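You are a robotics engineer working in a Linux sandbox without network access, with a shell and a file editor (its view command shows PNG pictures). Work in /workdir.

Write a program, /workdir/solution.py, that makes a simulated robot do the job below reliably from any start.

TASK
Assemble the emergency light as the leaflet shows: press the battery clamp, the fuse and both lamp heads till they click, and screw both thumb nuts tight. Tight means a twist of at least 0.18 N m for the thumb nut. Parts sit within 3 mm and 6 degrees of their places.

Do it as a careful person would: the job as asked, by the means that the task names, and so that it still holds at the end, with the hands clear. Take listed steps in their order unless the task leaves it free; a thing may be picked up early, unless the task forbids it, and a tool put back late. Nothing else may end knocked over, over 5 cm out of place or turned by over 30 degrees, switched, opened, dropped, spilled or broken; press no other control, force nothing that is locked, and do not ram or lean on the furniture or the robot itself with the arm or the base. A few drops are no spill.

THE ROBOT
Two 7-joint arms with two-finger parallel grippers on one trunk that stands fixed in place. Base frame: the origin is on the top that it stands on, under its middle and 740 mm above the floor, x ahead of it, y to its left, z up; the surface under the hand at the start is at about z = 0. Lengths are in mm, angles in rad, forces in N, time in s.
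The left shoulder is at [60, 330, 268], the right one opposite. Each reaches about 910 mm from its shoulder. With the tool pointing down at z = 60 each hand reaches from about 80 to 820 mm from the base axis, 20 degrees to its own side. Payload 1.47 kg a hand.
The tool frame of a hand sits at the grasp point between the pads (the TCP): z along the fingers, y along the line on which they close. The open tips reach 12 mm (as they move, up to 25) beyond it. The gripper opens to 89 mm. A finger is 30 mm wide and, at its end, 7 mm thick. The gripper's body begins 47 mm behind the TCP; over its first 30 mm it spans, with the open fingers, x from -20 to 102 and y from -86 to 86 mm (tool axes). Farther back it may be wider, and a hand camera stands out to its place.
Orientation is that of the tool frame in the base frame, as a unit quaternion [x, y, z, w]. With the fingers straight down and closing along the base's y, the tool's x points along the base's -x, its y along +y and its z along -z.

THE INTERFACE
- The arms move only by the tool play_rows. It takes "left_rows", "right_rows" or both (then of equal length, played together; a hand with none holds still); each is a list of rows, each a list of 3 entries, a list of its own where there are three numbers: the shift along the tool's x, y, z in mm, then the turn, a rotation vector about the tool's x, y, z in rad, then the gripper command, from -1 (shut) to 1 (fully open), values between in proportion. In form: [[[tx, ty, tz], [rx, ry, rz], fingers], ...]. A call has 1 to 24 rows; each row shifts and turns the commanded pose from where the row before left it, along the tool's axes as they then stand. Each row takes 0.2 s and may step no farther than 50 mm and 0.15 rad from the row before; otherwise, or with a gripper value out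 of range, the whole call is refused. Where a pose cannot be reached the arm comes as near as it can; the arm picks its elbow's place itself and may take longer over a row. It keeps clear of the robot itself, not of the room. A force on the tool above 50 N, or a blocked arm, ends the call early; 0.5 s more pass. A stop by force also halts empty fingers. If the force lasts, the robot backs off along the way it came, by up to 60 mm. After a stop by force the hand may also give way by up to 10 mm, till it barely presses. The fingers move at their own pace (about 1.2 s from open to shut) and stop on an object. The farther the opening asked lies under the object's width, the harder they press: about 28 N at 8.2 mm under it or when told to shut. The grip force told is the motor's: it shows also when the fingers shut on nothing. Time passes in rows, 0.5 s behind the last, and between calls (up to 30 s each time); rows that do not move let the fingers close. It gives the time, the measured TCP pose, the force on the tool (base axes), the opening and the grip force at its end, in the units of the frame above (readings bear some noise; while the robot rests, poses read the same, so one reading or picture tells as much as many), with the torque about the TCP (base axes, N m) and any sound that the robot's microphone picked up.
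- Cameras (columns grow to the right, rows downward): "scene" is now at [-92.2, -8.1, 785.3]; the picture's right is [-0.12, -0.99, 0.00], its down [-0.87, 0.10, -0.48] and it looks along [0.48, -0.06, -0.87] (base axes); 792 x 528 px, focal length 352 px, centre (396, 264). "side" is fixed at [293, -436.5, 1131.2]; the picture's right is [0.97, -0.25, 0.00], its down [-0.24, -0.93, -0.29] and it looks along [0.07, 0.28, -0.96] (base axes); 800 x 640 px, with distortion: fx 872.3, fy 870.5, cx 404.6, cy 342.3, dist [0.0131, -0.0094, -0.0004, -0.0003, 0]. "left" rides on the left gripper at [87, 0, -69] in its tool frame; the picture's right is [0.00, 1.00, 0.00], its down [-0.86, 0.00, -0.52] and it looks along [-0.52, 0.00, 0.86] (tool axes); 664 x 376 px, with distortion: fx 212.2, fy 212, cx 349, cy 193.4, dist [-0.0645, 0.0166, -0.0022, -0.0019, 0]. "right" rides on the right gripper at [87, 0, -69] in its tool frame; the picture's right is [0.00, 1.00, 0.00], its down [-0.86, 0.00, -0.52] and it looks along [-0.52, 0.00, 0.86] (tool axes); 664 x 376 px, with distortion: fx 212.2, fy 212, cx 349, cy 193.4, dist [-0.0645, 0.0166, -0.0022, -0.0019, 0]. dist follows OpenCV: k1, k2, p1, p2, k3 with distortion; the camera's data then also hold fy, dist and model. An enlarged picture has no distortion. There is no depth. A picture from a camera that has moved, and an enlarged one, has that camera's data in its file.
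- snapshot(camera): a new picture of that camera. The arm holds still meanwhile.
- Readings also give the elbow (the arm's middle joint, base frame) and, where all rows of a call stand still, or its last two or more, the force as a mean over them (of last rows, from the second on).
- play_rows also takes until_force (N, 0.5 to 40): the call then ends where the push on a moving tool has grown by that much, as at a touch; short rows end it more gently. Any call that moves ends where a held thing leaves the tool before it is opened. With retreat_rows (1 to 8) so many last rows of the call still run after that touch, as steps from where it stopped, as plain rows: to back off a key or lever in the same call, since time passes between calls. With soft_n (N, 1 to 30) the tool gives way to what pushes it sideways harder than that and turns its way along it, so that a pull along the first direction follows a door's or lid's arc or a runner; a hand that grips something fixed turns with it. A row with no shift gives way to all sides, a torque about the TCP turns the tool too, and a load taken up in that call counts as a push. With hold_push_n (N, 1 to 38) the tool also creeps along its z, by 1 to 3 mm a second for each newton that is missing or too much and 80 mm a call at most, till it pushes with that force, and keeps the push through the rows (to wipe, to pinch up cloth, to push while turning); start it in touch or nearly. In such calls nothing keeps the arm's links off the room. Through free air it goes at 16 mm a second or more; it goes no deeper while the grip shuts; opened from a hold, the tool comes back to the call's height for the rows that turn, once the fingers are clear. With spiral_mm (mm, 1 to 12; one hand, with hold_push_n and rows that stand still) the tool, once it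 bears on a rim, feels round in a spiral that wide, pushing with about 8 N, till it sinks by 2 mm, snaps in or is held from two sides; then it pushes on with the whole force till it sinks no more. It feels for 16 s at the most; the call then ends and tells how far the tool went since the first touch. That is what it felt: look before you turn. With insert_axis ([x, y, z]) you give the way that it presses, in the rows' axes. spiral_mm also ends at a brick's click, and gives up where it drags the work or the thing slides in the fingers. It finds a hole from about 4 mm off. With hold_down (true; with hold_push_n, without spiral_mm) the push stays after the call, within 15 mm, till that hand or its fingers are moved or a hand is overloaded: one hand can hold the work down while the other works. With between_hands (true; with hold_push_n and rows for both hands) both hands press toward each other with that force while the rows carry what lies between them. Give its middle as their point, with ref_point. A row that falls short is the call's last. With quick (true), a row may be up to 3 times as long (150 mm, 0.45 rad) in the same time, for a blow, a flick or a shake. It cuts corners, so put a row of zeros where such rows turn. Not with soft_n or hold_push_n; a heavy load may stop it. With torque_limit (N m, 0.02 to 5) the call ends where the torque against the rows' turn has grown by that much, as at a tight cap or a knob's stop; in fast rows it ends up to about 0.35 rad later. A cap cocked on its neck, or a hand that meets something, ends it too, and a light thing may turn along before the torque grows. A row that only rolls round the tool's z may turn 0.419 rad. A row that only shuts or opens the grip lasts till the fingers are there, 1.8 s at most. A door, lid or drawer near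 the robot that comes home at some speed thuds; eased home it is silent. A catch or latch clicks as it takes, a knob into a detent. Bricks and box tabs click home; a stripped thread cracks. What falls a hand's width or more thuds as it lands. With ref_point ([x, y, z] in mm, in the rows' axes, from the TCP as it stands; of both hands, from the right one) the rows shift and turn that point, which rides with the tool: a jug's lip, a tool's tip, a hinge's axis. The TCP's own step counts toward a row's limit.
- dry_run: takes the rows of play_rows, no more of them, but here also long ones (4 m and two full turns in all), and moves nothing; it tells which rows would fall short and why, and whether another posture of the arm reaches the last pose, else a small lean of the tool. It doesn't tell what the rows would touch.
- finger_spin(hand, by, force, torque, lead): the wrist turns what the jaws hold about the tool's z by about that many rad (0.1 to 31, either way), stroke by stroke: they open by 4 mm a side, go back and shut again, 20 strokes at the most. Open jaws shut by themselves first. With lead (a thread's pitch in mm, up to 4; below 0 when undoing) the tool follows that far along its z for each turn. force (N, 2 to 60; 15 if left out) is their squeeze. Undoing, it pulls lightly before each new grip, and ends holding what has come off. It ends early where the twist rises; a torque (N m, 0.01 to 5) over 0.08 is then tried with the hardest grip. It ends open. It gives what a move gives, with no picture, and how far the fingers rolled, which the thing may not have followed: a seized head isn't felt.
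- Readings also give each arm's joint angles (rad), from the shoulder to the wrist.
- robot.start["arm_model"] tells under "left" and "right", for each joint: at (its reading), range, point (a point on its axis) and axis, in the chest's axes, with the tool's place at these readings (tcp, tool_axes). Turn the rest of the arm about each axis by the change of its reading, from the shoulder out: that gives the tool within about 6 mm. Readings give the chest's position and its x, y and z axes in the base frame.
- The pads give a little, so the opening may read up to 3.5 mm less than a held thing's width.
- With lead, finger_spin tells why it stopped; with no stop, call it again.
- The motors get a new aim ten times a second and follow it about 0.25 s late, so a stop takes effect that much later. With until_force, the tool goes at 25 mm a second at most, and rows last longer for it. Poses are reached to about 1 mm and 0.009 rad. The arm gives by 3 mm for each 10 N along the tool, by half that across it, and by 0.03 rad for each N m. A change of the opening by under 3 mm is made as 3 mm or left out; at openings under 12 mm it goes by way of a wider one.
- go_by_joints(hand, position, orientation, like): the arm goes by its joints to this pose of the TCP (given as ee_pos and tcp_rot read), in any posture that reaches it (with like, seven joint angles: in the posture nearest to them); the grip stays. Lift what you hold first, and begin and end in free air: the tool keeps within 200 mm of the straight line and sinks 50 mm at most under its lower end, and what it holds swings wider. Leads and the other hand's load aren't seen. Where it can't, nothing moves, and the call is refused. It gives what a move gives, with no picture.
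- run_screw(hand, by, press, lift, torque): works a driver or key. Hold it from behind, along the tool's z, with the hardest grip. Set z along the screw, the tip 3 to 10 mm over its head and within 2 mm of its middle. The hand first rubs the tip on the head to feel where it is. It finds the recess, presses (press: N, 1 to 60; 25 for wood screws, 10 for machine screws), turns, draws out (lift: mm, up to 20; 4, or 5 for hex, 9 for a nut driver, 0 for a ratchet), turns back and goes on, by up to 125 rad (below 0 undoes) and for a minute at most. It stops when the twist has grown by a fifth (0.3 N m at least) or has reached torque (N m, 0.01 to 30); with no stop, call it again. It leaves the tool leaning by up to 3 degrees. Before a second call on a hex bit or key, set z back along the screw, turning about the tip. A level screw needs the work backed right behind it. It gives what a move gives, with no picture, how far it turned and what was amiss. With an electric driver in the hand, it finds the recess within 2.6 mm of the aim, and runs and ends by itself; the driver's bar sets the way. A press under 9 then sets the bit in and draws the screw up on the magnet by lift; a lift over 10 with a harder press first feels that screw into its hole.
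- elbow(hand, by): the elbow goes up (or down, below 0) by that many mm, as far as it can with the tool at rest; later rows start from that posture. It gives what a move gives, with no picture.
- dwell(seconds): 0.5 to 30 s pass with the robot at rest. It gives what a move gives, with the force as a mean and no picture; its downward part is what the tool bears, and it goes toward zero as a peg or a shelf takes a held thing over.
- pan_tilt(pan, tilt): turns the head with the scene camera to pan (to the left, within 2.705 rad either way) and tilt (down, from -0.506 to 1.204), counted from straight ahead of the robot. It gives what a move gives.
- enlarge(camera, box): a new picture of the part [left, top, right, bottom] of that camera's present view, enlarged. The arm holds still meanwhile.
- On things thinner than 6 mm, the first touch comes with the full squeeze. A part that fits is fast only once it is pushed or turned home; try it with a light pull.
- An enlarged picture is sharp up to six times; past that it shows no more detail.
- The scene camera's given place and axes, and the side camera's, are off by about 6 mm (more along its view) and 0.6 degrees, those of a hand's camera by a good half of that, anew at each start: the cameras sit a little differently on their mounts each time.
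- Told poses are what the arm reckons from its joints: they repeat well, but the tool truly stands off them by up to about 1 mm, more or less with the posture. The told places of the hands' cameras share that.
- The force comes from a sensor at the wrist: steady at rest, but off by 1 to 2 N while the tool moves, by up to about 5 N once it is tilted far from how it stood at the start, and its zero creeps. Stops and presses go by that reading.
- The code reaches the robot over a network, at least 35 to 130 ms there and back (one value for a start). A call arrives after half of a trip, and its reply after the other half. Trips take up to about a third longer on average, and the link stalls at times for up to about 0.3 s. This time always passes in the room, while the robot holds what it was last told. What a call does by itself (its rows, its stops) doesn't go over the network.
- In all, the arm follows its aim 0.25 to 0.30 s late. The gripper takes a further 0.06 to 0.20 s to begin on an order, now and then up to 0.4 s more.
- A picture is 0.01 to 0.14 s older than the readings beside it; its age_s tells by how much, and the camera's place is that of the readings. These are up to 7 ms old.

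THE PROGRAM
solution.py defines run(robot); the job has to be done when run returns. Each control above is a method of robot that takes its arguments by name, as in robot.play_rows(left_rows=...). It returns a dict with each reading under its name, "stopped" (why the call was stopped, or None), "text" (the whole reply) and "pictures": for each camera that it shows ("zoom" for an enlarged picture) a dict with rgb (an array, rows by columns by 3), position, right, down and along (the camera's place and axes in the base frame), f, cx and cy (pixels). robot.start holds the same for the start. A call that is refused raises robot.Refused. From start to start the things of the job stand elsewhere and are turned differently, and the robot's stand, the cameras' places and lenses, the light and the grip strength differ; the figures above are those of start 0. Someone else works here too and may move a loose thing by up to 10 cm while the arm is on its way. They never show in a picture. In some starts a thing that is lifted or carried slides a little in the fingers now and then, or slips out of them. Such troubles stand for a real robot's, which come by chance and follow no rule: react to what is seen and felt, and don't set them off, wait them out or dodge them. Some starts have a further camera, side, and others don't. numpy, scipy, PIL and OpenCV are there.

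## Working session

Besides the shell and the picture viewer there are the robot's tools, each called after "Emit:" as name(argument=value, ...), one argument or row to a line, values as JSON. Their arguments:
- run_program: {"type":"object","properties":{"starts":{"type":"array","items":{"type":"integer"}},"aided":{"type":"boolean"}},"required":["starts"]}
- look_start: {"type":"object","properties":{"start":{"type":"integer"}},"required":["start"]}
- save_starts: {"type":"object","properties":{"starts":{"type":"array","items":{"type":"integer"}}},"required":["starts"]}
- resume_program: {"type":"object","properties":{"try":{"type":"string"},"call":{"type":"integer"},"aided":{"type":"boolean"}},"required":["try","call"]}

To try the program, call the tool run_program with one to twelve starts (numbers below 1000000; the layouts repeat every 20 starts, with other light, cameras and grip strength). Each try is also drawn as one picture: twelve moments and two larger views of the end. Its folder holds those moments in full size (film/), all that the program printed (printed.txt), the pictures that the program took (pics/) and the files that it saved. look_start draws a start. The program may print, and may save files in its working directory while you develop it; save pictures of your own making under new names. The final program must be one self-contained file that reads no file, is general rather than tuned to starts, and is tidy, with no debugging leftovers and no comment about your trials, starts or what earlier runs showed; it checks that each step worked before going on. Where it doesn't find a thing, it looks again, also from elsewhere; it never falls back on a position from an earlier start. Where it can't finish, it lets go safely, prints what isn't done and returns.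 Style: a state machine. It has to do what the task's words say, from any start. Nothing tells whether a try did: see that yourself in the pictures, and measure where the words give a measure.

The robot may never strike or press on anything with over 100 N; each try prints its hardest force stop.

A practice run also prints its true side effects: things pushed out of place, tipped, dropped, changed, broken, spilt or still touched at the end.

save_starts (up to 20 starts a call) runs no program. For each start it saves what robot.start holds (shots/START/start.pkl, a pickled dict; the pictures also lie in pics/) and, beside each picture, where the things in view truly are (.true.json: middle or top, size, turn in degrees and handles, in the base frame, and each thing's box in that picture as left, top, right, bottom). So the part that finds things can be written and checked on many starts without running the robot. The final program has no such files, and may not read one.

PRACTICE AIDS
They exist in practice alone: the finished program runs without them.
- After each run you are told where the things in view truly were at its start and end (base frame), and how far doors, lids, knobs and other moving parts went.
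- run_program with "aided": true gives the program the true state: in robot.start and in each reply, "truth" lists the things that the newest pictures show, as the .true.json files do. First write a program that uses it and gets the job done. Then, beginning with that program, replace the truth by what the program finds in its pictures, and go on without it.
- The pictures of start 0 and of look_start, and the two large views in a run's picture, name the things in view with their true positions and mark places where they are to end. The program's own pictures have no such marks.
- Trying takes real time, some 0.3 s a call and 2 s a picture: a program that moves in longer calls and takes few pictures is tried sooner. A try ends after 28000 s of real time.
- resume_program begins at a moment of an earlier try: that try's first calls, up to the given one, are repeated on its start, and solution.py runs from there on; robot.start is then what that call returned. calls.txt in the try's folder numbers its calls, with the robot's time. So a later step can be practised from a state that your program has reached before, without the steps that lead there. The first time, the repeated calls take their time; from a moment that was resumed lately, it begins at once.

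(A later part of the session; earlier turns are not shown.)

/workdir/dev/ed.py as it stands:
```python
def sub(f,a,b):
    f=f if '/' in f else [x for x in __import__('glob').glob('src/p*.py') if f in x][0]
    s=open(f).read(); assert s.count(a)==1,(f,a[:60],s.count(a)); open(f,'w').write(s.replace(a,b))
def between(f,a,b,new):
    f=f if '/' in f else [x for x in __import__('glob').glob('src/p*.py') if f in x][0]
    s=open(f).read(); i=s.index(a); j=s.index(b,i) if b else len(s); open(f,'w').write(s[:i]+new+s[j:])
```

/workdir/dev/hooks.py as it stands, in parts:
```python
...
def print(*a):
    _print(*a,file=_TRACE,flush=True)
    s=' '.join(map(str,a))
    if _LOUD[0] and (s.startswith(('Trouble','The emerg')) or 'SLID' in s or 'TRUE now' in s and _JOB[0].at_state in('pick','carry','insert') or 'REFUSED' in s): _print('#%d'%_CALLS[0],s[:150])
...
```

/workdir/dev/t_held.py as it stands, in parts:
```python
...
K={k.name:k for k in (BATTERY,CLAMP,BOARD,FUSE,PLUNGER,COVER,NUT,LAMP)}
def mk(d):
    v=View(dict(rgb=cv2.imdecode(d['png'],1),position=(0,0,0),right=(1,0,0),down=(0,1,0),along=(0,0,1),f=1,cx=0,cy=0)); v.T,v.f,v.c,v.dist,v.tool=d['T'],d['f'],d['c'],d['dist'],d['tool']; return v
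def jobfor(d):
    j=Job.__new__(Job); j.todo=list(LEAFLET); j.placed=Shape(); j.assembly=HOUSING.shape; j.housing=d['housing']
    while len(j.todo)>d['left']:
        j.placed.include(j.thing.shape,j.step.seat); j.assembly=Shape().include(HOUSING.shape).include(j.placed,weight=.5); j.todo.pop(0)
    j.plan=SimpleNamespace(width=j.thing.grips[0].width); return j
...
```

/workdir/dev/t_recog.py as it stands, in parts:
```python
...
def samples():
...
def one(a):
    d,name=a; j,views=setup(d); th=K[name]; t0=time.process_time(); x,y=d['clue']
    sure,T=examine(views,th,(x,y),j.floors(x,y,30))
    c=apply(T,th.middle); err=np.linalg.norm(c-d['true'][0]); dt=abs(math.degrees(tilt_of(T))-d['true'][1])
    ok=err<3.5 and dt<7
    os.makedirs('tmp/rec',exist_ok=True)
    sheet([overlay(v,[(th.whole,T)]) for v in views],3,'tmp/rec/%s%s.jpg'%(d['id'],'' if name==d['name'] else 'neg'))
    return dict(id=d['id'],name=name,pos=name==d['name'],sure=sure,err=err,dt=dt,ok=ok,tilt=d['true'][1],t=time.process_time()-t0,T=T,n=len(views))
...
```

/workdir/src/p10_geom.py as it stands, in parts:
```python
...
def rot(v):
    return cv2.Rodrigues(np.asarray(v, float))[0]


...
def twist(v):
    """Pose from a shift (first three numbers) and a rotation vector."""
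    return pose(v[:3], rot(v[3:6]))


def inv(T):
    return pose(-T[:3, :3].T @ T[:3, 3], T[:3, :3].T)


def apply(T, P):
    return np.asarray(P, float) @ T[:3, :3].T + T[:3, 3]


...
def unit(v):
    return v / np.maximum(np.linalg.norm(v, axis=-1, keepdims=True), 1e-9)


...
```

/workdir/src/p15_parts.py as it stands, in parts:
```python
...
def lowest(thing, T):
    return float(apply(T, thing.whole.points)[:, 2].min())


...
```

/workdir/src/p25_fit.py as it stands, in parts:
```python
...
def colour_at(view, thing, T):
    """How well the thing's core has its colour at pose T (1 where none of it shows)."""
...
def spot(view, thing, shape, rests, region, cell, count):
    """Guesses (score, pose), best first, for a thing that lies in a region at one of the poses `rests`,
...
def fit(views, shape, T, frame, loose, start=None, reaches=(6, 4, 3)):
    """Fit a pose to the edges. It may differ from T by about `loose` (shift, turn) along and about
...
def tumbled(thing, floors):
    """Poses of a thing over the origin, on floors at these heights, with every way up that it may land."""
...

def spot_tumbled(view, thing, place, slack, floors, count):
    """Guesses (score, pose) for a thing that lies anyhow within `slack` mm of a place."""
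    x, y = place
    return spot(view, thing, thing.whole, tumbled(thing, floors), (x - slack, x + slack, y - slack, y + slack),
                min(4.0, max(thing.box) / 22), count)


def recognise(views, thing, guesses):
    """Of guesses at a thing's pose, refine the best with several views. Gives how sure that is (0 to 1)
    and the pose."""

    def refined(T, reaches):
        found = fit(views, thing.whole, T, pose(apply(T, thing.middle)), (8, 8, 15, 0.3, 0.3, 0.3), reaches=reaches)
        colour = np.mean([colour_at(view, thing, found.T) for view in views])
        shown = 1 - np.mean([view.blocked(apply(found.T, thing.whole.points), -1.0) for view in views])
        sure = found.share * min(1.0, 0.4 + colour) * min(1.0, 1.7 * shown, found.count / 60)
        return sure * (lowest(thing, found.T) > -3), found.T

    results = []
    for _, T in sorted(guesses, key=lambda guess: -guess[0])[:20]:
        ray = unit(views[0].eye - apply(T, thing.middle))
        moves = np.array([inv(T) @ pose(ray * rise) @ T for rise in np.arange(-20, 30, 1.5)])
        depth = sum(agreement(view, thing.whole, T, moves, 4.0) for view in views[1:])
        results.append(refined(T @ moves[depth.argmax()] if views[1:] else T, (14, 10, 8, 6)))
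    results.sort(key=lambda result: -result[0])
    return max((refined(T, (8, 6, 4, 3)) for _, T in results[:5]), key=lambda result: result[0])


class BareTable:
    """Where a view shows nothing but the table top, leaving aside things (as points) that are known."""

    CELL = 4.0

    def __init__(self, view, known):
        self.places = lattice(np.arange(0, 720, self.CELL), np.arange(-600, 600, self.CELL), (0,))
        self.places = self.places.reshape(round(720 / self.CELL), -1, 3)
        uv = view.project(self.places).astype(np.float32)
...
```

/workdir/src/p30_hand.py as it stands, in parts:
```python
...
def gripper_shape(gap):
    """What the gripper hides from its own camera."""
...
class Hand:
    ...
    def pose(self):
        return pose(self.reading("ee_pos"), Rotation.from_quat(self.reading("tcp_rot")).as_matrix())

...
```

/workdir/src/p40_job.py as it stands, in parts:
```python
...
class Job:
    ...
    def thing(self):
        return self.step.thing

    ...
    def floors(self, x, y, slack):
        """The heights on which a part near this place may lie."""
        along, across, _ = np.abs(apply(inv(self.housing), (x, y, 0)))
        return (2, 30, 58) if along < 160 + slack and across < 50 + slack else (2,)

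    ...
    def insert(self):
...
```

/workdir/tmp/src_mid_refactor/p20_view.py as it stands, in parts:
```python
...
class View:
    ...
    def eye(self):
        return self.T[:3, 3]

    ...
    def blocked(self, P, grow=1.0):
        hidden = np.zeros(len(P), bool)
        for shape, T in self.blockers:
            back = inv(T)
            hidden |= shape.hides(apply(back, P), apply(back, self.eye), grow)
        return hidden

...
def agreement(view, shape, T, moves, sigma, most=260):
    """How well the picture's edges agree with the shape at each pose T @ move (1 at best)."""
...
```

```bash
cd /workdir && cat > tmp/new_recog.py <<'E'
def examine(views,thing,place,floors):
    shape, middle, pool = thing.whole, pose(thing.middle), []

    def best(T, moves, sigma):
        scores = sum(agreement(view, shape, T, moves, sigma, 120) for view in views)
        return scores.max(), T @ moves[scores.argmax()]

    def top(count):
        return [T for _, T in sorted(pool, key=lambda entry: -entry[0])[:count]]

    for view in views:
        for _, T in spot_tumbled(view, thing, place, 30, floors, 2)[:80]:
            ray = T[:3, :3].T @ unit(view.eye - apply(T, thing.middle))
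            pool.append(best(T, np.array([pose(ray * rise) for rise in np.arange(-20, 30, 1.5)]), 4.0))
    jolts = np.random.default_rng(0).normal(size=(300, 6)) * np.repeat((max(thing.box) / 30, 0.09), 3)
    for count, scale, sigma in ((50, 1.0, 4.0), (25, 0.6, 2.5), (12, 0.35, 2.5)):
        moves = np.array([middle @ twist(scale * jolt) @ inv(middle) for jolt in np.r_[[np.zeros(6)], jolts]])
        pool = [best(T, moves, sigma) for T in top(count)]

    def refined(T):
        found = fit(views, shape, T, pose(apply(T, thing.middle)), (8, 8, 15, 0.3, 0.3, 0.3), reaches=(8, 6, 4, 3))
        colour = np.mean([colour_at(view, thing, found.T) for view in views])
        shown = 1 - np.mean([view.blocked(apply(found.T, thing.whole.points), -1.0) for view in views])
        sure = found.share * min(1.0, 0.4 + colour) * min(1.0, 1.7 * shown, found.count / 60)
        return SimpleNamespace(sure=sure * (lowest(thing, found.T) > -3), T=found.T, count=found.count)

    def evidence(found):
        return (found.sure - 0.3) * math.sqrt(found.count)

    found = max(map(refined, top(6)), key=evidence)
    flips = [found.T @ middle @ pose(R=rot(math.pi * axis)) @ inv(middle) for axis in np.eye(3)]
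    found = max([found, *map(refined, flips)], key=evidence)
    return found.sure, found.T
E
time python3 dev/t_recog.py
```

```text
battery 13s: 0.86 0.69 0.75 0.93 0.91 0.95 0.84 0.80 0.92 0.73 0.87 0.90
battery clamp 12s: 0.91 0.92 0.89 0.76 0.92 0.85 0.94
charger board 15s: 0.88 0.89 0.89 0.88
fuse 14s: 0.83 0.94 0.75[014.14.3 e4 dt1/90] 0.96 0.94 0.93 0.72
test plunger 5s: 0.68 0.78 0.80 0.64 0.77 0.58 0.75
cover 3s: 0.81 0.87 0.86 0.86 0.78 0.83
thumb nut 5s: 0.95 0.96 0.87 0.65 0.74 0.86 0.86 0.92 0.93 0.91 0.89 0.73 0.91 0.81
lamp head 6s: 0.69 0.99 0.78 0.95 0.71 0.74 0.97 0.96[014.3.9 e30 dt56/64] 0.97 0.98 0.63 0.63
ok 67 of 69
real	5m15.532s
user	9m58.345s
sys	0m3.114s
```

```bash
cd /workdir && time python3 dev/t_recog.py neg; python3 - <<'E'
from PIL import Image
a=[Image.open('/workdir/tmp/rec/%s.jpg'%n).resize((1500,283)) for n in ('014.14.3','014.3.9','014.10.4')]
W=Image.new('RGB',(1500,283*3))
for i,im in enumerate(a): W.paste(im,(0,283*i))
W.save('/workdir/tmp/s.png')
E
```

```text
battery 13s: 0.00 0.29 0.00 0.35 0.00 0.52[014.2.6 e50 dt87/0] 0.00 0.43 0.30
battery clamp 15s: 0.26 0.15 0.00 0.28 0.00 0.18 0.21 0.20 0.30
charger board 24s: 0.12 0.06 0.15 0.00 0.00 0.00 0.14 0.10
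fuse 11s: 0.15 0.43 0.27 0.19 0.28 0.00 0.00
test plunger 5s: 0.00 0.00 0.13 0.00 0.16 0.19 0.18
thumb nut 5s: 0.42 0.26 0.31 0.50[014.5.2 e21 dt58/15] 0.40
lamp head 5s: 0.19 0.15 0.00 0.05 0.12 0.00 0.00
ok 0 of 52
real	5m22.856s
user	10m22.778s
sys	0m2.400s
```

View /workdir/tmp/s.png

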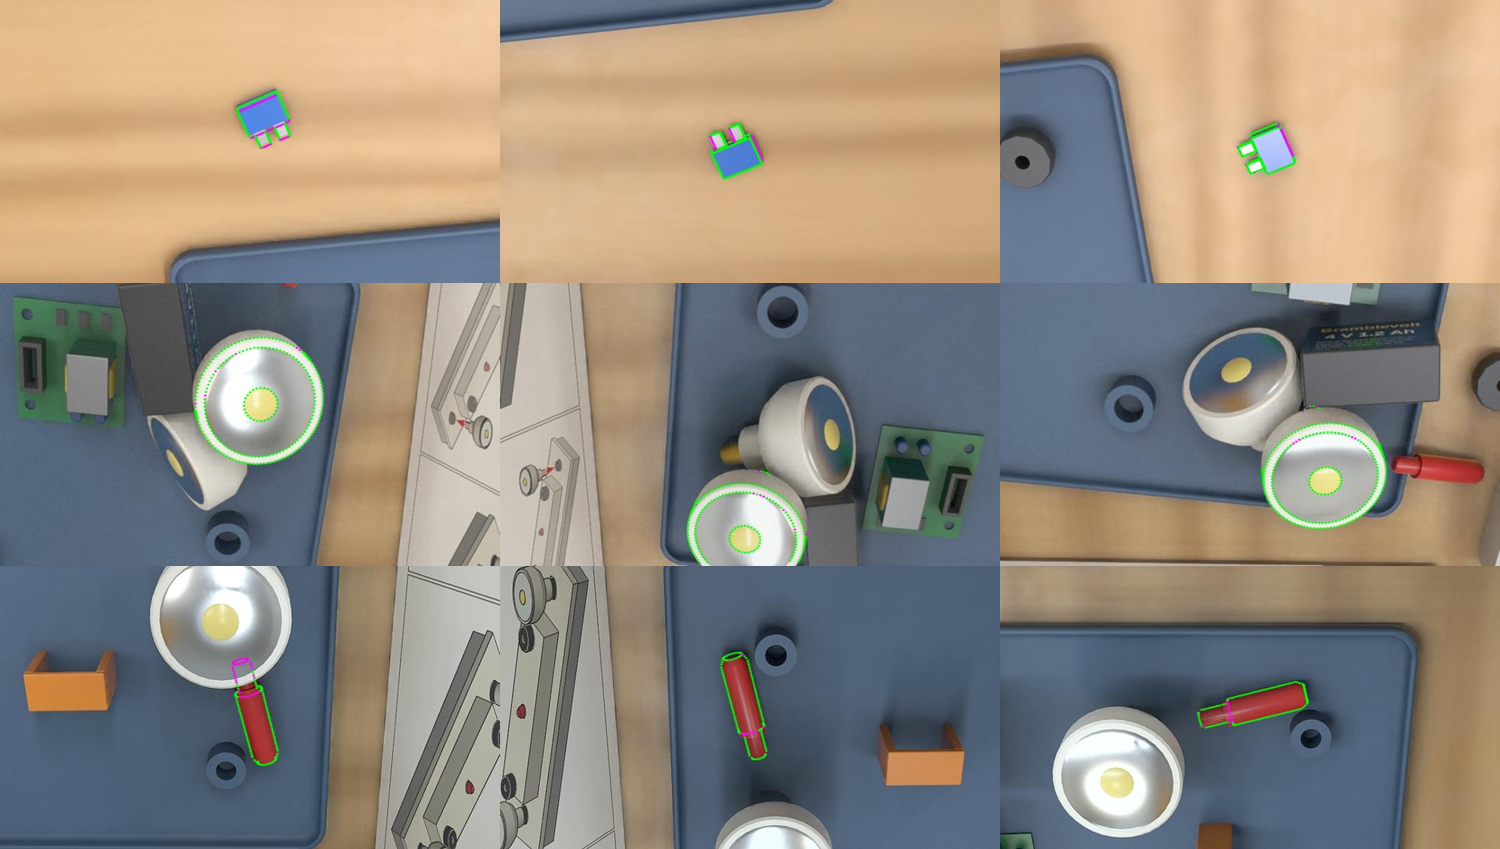

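```bash
cd /workdir && python3 - <<'E'
import sys; sys.path.insert(0,'dev')
from ed import *
between('fit','def recognise(','class BareTable','''def recognise(views, thing, place, floors):
    """The pose of a thing that lies anyhow near a place, from several views, and how sure that is (0 to 1)."""
    shape, middle, pool = thing.whole, pose(thing.middle), []

    def best_move(T, moves, sigma):
        scores = sum(agreement(view, shape, T, moves, sigma, 120) for view in views)
        return scores.max(), T @ moves[scores.argmax()]

    def leading(count):
        return [T for _, T in sorted(pool, key=lambda entry: -entry[0])[:count]]

    def refined(T):
        found = fit(views, shape, T, pose(apply(T, thing.middle)), (8, 8, 15, 0.3, 0.3, 0.3), reaches=(8, 6, 4, 3))
        colour = np.mean([colour_at(view, thing, found.T) for view in views])
        shown = 1 - np.mean([view.blocked(apply(found.T, shape.points), -1.0) for view in views])
        found.sure = found.share * min(1.0, 0.4 + colour) * min(1.0, 1.7 * shown, found.count / 60)
        found.sure *= lowest(thing, found.T) > -4
        return found

    def evidence(found):
        return (found.sure - 0.3) * math.sqrt(found.count)

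    for view in views:
        for _, T in spot_tumbled(view, thing, place, 30, floors, 2)[:80]:
            ray = T[:3, :3].T @ unit(view.eye - apply(T, thing.middle))
            pool.append(best_move(T, np.array([pose(ray * rise) for rise in np.arange(-20, 30, 1.5)]), 4.0))
    jolts = np.random.default_rng(0).normal(size=(300, 6)) * np.repeat((max(thing.box) / 30, 0.09), 3)
    for count, scale, sigma in ((50, 1.0, 4.0), (25, 0.6, 2.5), (12, 0.35, 2.5)):
        moves = np.array([np.eye(4)] + [middle @ twist(scale * jolt) @ inv(middle) for jolt in jolts])
        pool = [best_move(T, moves, sigma) for T in leading(count)]
    found = max(map(refined, leading(6)), key=evidence)
    flips = [found.T @ middle @ pose(R=rot(math.pi * axis)) @ inv(middle) for axis in np.eye(3)]
    return max([found, *map(refined, flips)], key=evidence)


''')
sub('dev/t_recog.py',"sure,T=examine(views,th,(x,y),j.floors(x,y,30))","r=recognise(views,th,(x,y),j.floors(x,y,30)); sure,T=r.sure,r.T")
E
rm tmp/new_recog.py
cat > dev/t_search.py <<'E'
exec(open('dev/t_recog.py').read().split("if __name__=='__main__':\n    from")[0])
def two(d):
    j=jobfor(d); th=K[d['name']]; t0=time.process_time(); out=[]; true=np.array(d['true'][0][:2])
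    x,y=d['at'][:2]+np.clip(true-d['at'][:2],-40,40)
    if np.abs(true-(x,y)).max()>110: return d['id'],th.name,'far',0
    for p in d['wide'][:2]:
        v=mk(p); clues=[]
        for score,T in spot_tumbled(v,th,(x,y),110,j.floors(x,y,110),2):
            place=apply(T,th.middle)[:2]
            if len(clues)<8 and all(math.dist(place,c)>25 for c,_ in clues): clues.append((place,score))
        k=[i for i,(c,_) in enumerate(clues) if np.abs(c-true).max()<28]
        out.append('%d@%.2f'%(k[0]+1,clues[k[0]][1]) if k else 'X')
        out[-1]+='(%d)'%sum(s>0.3 for _,s in clues)
    return d['id'],th.name,'/'.join(out),(time.process_time()-t0)/2
if __name__=='__main__':
    from multiprocessing import Pool
    S=[d for d in samples() if 'wide' in d and d['true'][1]>5]
    for r in sorted(Pool(2).map(two,S,1),key=lambda r:r[1]): print(r[0],r[1],r[2],'%.0fs'%r[3])
E
time python3 dev/t_search.py
```

```text
014.10.0 battery far 0s
014.2.0 battery 4@0.48(8)/4@0.42(7) 9s
014.3.0 battery 1@0.58(8)/2@0.58(8) 7s
014.5.1 battery clamp far 0s
014.5.2 charger board 1@0.44(4)/1@0.43(5) 14s
014.1.3 fuse far 0s
014.14.3 fuse far 0s
014.3.3 fuse 1@0.63(8)/1@0.66(8) 9s
014.7.3 fuse 1@0.32(1)/1@0.44(2) 28s
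014.1.8 lamp head 1@0.60(8)/1@0.56(8) 2s
014.10.9 lamp head 2@0.66(5)/2@0.73(8) 2s
014.14.9 lamp head 1@0.69(5)/1@0.77(8) 2s
014.2.8 lamp head X(7)/7@0.41(8) 2s
014.3.9 lamp head 4@0.46(7)/3@0.44(7) 1s
014.7.8 lamp head 1@0.57(6)/4@0.51(5) 1s
014.7.9 lamp head 2@0.60(4)/2@0.60(4) 1s
014.1.4 test plunger 1@0.65(1)/1@0.67(1) 1s
014.10.4 test plunger 1@0.63(1)/1@0.63(1) 1s
014.14.4 test plunger 1@0.54(1)/1@0.56(2) 2s
014.3.4 test plunger 1@0.61(1)/1@0.59(2) 1s
014.10.6 thumb nut 1@0.76(4)/1@0.77(7) 3s
014.10.7 thumb nut far 0s
014.14.6 thumb nut 2@0.53(3)/2@0.53(2) 1s
014.5.7 thumb nut 3@0.59(5)/2@0.63(8) 3s
014.7.7 thumb nut 5@0.58(6)/3@0.58(8) 3s
real	1m51.851s
user	3m3.201s
sys	0m0.751s
```

```bash
cd /workdir && python3 - <<'E'
import sys; sys.path.insert(0,'dev')
from ed import *
between('fit','def spot_tumbled(','def recognise(','')
sub('fit','''def recognise(views, thing, place, floors):
    """The pose of a thing that lies anyhow near a place, from several views, and how sure that is (0 to 1)."""
    shape, middle, pool = thing.whole, pose(thing.middle), []
''','''def recognise(views, thing, region, floors, taken):
    """The pose of a thing that lies anyhow in a region, from several views, and how sure that is (0 to 1).
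    Its likes at the places `taken` do not count."""
    shape, middle, pool = thing.whole, pose(thing.middle), []

    def vacant(T):
        return all(math.dist(apply(T, thing.middle)[:2], place[:2]) > thing.size / 2 for place in taken)
''')
sub('fit','''        found.sure *= lowest(thing, found.T) > -4
''','''        found.sure *= vacant(found.T) and lowest(thing, found.T) > -4
''')
sub('fit','''        for _, T in spot_tumbled(view, thing, place, 30, floors, 2)[:80]:
''','''        guesses = spot(view, thing, shape, tumbled(thing, floors), region, min(4.0, max(thing.box) / 22), 3)
        for T in [T for _, T in guesses if vacant(T)][:100]:
''')
sub('dev/t_recog.py',"r=recognise(views,th,(x,y),j.floors(x,y,30))","r=recognise(views,th,(x-30,x+30,y-30,y+30),j.floors(x,y,30),[])")
E
cat > dev/t_search.py <<'E'
exec(open('dev/t_recog.py').read().split("if __name__=='__main__':\n    from")[0])
def two(d):
    j=jobfor(d); th=K[d['name']]; t0=time.process_time(); true=np.array(d['true'][0][:2])
    x,y=d['at'][:2]+np.clip(true-d['at'][:2],-70,70)
    if np.abs(true-(x,y)).max()>110: return d['id'],th.name,'far',0
    views=[mk(p) for p in d['wide']]
    for v,p in zip(views,d['wide']): v.blockers=[(gripper_shape(p['gap']),v.tool),(j.assembly,j.housing)]
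    others=[t['centre'] for t in d['all'] if t['name']==[u for u in d['all'] if u['centre']==d['true'][0]][0]['name'] and t['centre']!=d['true'][0]]
    r=recognise(views,th,(x-110,x+110,y-110,y+110),j.floors(x,y,110),others)
    return d['id'],th.name,'%d views %.2f err %.0f'%(len(views),r.sure,math.dist(apply(r.T,th.middle),d['true'][0])),time.process_time()-t0
if __name__=='__main__':
    from multiprocessing import Pool
    S=[d for d in samples() if 'wide' in d and d['true'][1]>5]
    for r in sorted(Pool(2).map(two,S,1),key=lambda r:r[1]): print(r[0],r[1],r[2],'%.0fs'%r[3])
E
time python3 dev/t_search.py
```

```text
014.10.0 battery 2 views 0.69 err 121 24s
014.2.0 battery 2 views 0.58 err 76 24s
014.3.0 battery 2 views 0.59 err 28 24s
014.5.1 battery clamp 2 views 0.81 err 10 28s
014.5.2 charger board 2 views 0.00 err 35 42s
014.1.3 fuse 2 views 0.34 err 78 56s
014.14.3 fuse 2 views 0.32 err 103 61s
014.3.3 fuse 2 views 0.19 err 65 25s
014.7.3 fuse 2 views 0.23 err 56 55s
014.1.8 lamp head 2 views 0.49 err 19 8s
014.10.9 lamp head 2 views 0.74 err 6 6s
014.14.9 lamp head 2 views 0.60 err 2 5s
014.2.8 lamp head 2 views 0.39 err 162 8s
014.3.9 lamp head 2 views 0.34 err 90 4s
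014.7.8 lamp head 2 views 0.00 err 72 7s
014.7.9 lamp head 2 views 0.87 err 6 6s
014.1.4 test plunger 2 views 0.41 err 85 6s
014.10.4 test plunger 2 views 0.59 err 26 4s
014.14.4 test plunger 2 views 0.73 err 21 7s
014.3.4 test plunger 2 views 0.79 err 4 6s
014.10.6 thumb nut 2 views 0.52 err 129 8s
014.10.7 thumb nut far 0s
014.14.6 thumb nut 2 views 0.66 err 5 5s
014.5.7 thumb nut 2 views 0.80 err 7 10s
014.7.7 thumb nut 2 views 0.29 err 126 9s
real	3m54.553s
user	7m14.768s
sys	0m0.670s
```

```bash
cd /workdir && python3 - <<'E'
import sys; sys.path.insert(0,'dev')
from ed import *
sub('fit','''def recognise(views, thing, region, floors, taken):
    """The pose of a thing that lies anyhow in a region, from several views, and how sure that is (0 to 1).
    Its likes at the places `taken` do not count."""
    shape, middle, pool = thing.whole, pose(thing.middle), []

    def vacant(T):
        return all(math.dist(apply(T, thing.middle)[:2], place[:2]) > thing.size / 2 for place in taken)
''','''def spot_tumbled(view, thing, place, slack, floors):
    """Guesses (score, pose) for a thing that lies anyhow within `slack` mm of a place."""
    x, y = place
    return spot(view, thing, thing.whole, tumbled(thing, floors), (x - slack, x + slack, y - slack, y + slack),
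                min(4.0, max(thing.box) / 22), 2)


def recognise(views, thing, place, floors):
    """The pose of a thing that lies anyhow near a place, from several views, and how sure that is (0 to 1)."""
    shape, middle, pool = thing.whole, pose(thing.middle), []
''')
sub('fit','''vacant(found.T) and lowest''','''lowest''')
sub('fit','''        guesses = spot(view, thing, shape, tumbled(thing, floors), region, min(4.0, max(thing.box) / 22), 3)
        for T in [T for _, T in guesses if vacant(T)][:100]:
''','''        for _, T in spot_tumbled(view, thing, place, 30, floors)[:80]:
''')
sub('dev/t_recog.py',"r=recognise(views,th,(x-30,x+30,y-30,y+30),j.floors(x,y,30),[])","r=recognise(views,th,(x,y),j.floors(x,y,30))")
E
cat dev/t_salv.py; grep -n -E '^DROP|Trouble|recognise|plan |in place' runs/013_start13/trace.txt | cut -c1-170 | tail -32; grep -E 'Trouble|plan ' runs/013_start8/trace.txt | cut -c1-120 | sort | uniq -c
```

```text
exec(open('dev/t_plan.py').read().split("if __name__ ==")[0])
import sys
n=13
v=View(loadpic(sorted(glob.glob('runs/009_start%d/pics/*scene.png'%n))[1]))
cases={0:[(1,0,0),(0,1,0),(0,0,-1)],1:[(1,0,0),(0,1,0),(0,0,-1)],2:[(0.3,0.4,0.86),(0,0,-1),(0,0.37,-0.93),(0,-0.99,-0.14)],3:[(0,1,0),(0,-1,0),(1,0,0),(0,0,-1)],4:[(1,0,0)],5:[(0.1,0.1,1)],6:[(0,0,-1),(1,0,0)],8:[(0.9,0,0.44),(0,0,-1)]}
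for k,ups in cases.items():
    if len(sys.argv)>1 and str(k) not in sys.argv[1:]: continue
    j,t=job(n)
    for _ in range(k): advance(j)
    th=j.thing
    for up in ups:
        Q=Rotation.align_vectors([(0,0,1)],[unit(np.array(up,float))])[0].as_matrix()
        T=resting(th,rot((0,0,0.7))@Q,(330,-230,4)); print(th.name,up)
        for r in range(4):
            t0=time.time(); table=BareTable(v,[apply(T,th.whole.points),corners(j.housing,317,97,0,74)])
            try: p=j.planner().salvage(T,table,0)
            except Trouble as e: print('    ',e,'%.0fs'%(time.time()-t0)); break
            a,b=p.part@p.grip,p.target@p.grip
            print('    ',p.hand.side,'w',p.width,'pick lean %.2f head %.1f'%(lean_of(a),heading(a)),'put lean %.2f head %.1f'%(lean_of(b),heading(b)),'up',p.target[2,:3].round(2),'at',p.target[:3,3].round(),'seat' if p.seats else '','tips',apply(p.grip,(0,0,tip_reach(p.width))).round(1),'%.0fs'%(time.time()-t0),flush=True)
            T=p.target
            if T[2,2]>0.99: break
Image.fromarray(table.bare[::-1,::-1]*255).resize((900,540)).save('tmp/bare.png')
406:  plan right w 24 pick lean -0.54 head -1.0 put lean 1.03 head -1.0 up [1. 0. 0.] at [280.  69.  28.]  tips [-0.7  0.  15.4]
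412:Trouble in salvage: the battery is not where it was seen
421:  recognise battery 1 sure 1.00 [269.1, 86.6, 20.6] up [0.01, 0.01, -1.0] tilt 179 true [([269.0, 86.0, 22.0], 0, -58.0)] d109 0.6s
425:  recognise battery 2 sure 0.58 [266.3, 85.0, 21.0] up [-0.0, 0.16, -0.99] tilt 171 true [([269.0, 86.0, 22.0], 0, -58.0)] d111 1.4s
429:  recognise battery 3 sure 0.58 [272.3, 89.1, 22.0] up [0.01, 0.23, -0.97] tilt 167 true [([269.0, 86.0, 22.0], 0, -58.0)] d113 1.9s
433:  plan right w 24 pick lean -0.54 head 2.1 put lean 1.04 head -1.0 up [1. 0. 0.] at [280.  69.  28.]  tips [-6.9  0.  10.1]
439:Trouble in salvage: the battery is not where it was seen
448:  recognise battery 1 sure 1.00 [269.2, 86.5, 20.5] up [0.01, 0.01, -1.0] tilt 179 true [([269.0, 86.0, 22.0], 0, -58.0)] d117 0.6s
452:  recognise battery 2 sure 0.79 [269.2, 86.5, 20.4] up [0.01, 0.01, -1.0] tilt 179 true [([269.0, 86.0, 22.0], 0, -58.0)] d119 1.2s
456:  recognise battery 3 sure 0.58 [272.4, 88.9, 21.8] up [0.0, 0.23, -0.97] tilt 167 true [([269.0, 86.0, 22.0], 0, -58.0)] d121 2.2s
460:  plan right w 24 pick lean -0.54 head 2.1 put lean 1.04 head -1.0 up [1. 0. 0.] at [280.  69.  28.]  tips [-4.3  0.  11.7]
466:Trouble in salvage: the battery is not where it was seen
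475:  recognise battery 1 sure 1.00 [269.2, 86.6, 20.7] up [0.01, 0.01, -1.0] tilt 179 true [([269.0, 86.0, 22.0], 0, -58.0)] d125 0.7s
479:  recognise battery 2 sure 0.78 [269.2, 86.5, 20.2] up [0.01, 0.01, -1.0] tilt 179 true [([269.0, 86.0, 22.0], 0, -58.0)] d127 1.5s
483:  recognise battery 3 sure 0.60 [271.5, 88.3, 21.1] up [-0.0, -0.17, -0.99] tilt 170 true [([269.0, 86.0, 22.0], 0, -58.0)] d129 2.1s
487:  plan right w 24 pick lean -0.54 head -1.0 put lean 1.03 head -1.0 up [1. 0. 0.] at [280.  69.  28.]  tips [-5.9  0.  16.3]
493:Trouble in salvage: the battery is not where it was seen
502:  recognise battery 1 sure 1.00 [269.2, 86.8, 20.2] up [0.01, 0.01, -1.0] tilt 179 true [([269.0, 86.0, 22.0], 0, -58.0)] d133 0.4s
506:  recognise battery 2 sure 0.59 [265.9, 84.9, 21.1] up [-0.0, 0.19, -0.98] tilt 169 true [([269.0, 86.0, 22.0], 0, -58.0)] d135 1.3s
510:  recognise battery 3 sure 0.59 [272.5, 89.2, 21.6] up [0.0, 0.23, -0.97] tilt 167 true [([269.0, 86.0, 22.0], 0, -58.0)] d137 2.2s
514:  plan right w 24 pick lean -0.54 head 2.1 put lean 1.03 head -1.0 up [1. 0. 0.] at [280.  69.  28.]  tips [-9.8  0.   9.2]
520:Trouble in salvage: the battery is not where it was seen
529:  recognise battery 1 sure 1.00 [269.1, 86.5, 20.1] up [0.01, 0.01, -1.0] tilt 179 true [([269.0, 86.0, 22.0], 0, -58.0)] d141 0.7s
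533:  recognise battery 2 sure 0.59 [270.3, 87.5, 20.4] up [0.0, -0.1, -1.0] tilt 175 true [([269.0, 86.0, 22.0], 0, -58.0)] d143 1.1s
537:  recognise battery 3 sure 0.58 [271.5, 88.3, 21.2] up [-0.01, -0.17, -0.99] tilt 170 true [([269.0, 86.0, 22.0], 0, -58.0)] d145 1.5s
541:  plan right w 24 pick lean -0.54 head -1.0 put lean 1.02 head -1.0 up [1. 0. 0.] at [280.  69.  28.]  tips [-5.9  0.  16.3]
547:Trouble in salvage: the battery is not where it was seen
556:  recognise battery 1 sure 0.86 [268.5, 85.9, 35.8] up [0.96, 0.25, 0.13] tilt 82 true [([269.0, 86.0, 22.0], 0, -58.0)] d149 0.7s
560:  recognise battery 2 sure 0.59 [266.5, 85.1, 20.8] up [0.0, 0.16, -0.99] tilt 171 true [([269.0, 86.0, 22.0], 0, -58.0)] d151 1.5s
564:  recognise battery 3 sure 0.58 [272.5, 89.0, 21.3] up [0.01, 0.23, -0.97] tilt 167 true [([269.0, 86.0, 22.0], 0, -58.0)] d153 2.2s
568:  plan right w 24 pick lean -0.54 head 2.1 put lean 1.04 head -1.0 up [1. 0. 0.] at [280.  69.  28.]  tips [-0.7  0.   7.4]
574:Trouble in salvage: the battery is not where it was seen
      1   plan right w 24 pick lean 0.00 head -1.6 put lean 0.00 head -1.7 up [0. 0. 1.] at [498. 109.   6.] seat tips [ 0.  0. 
     17   plan right w 33 pick lean 0.00 head -1.6 put lean 0.00 head -1.7 up [0. 0. 1.] at [498. 109.  22.] seat tips [ 0.   0.
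      1 Trouble in carry: dropped
     16 Trouble in pick: stopped in row 15 (right hand): the force on the tool changed by as much as was asked; the commanded po
```

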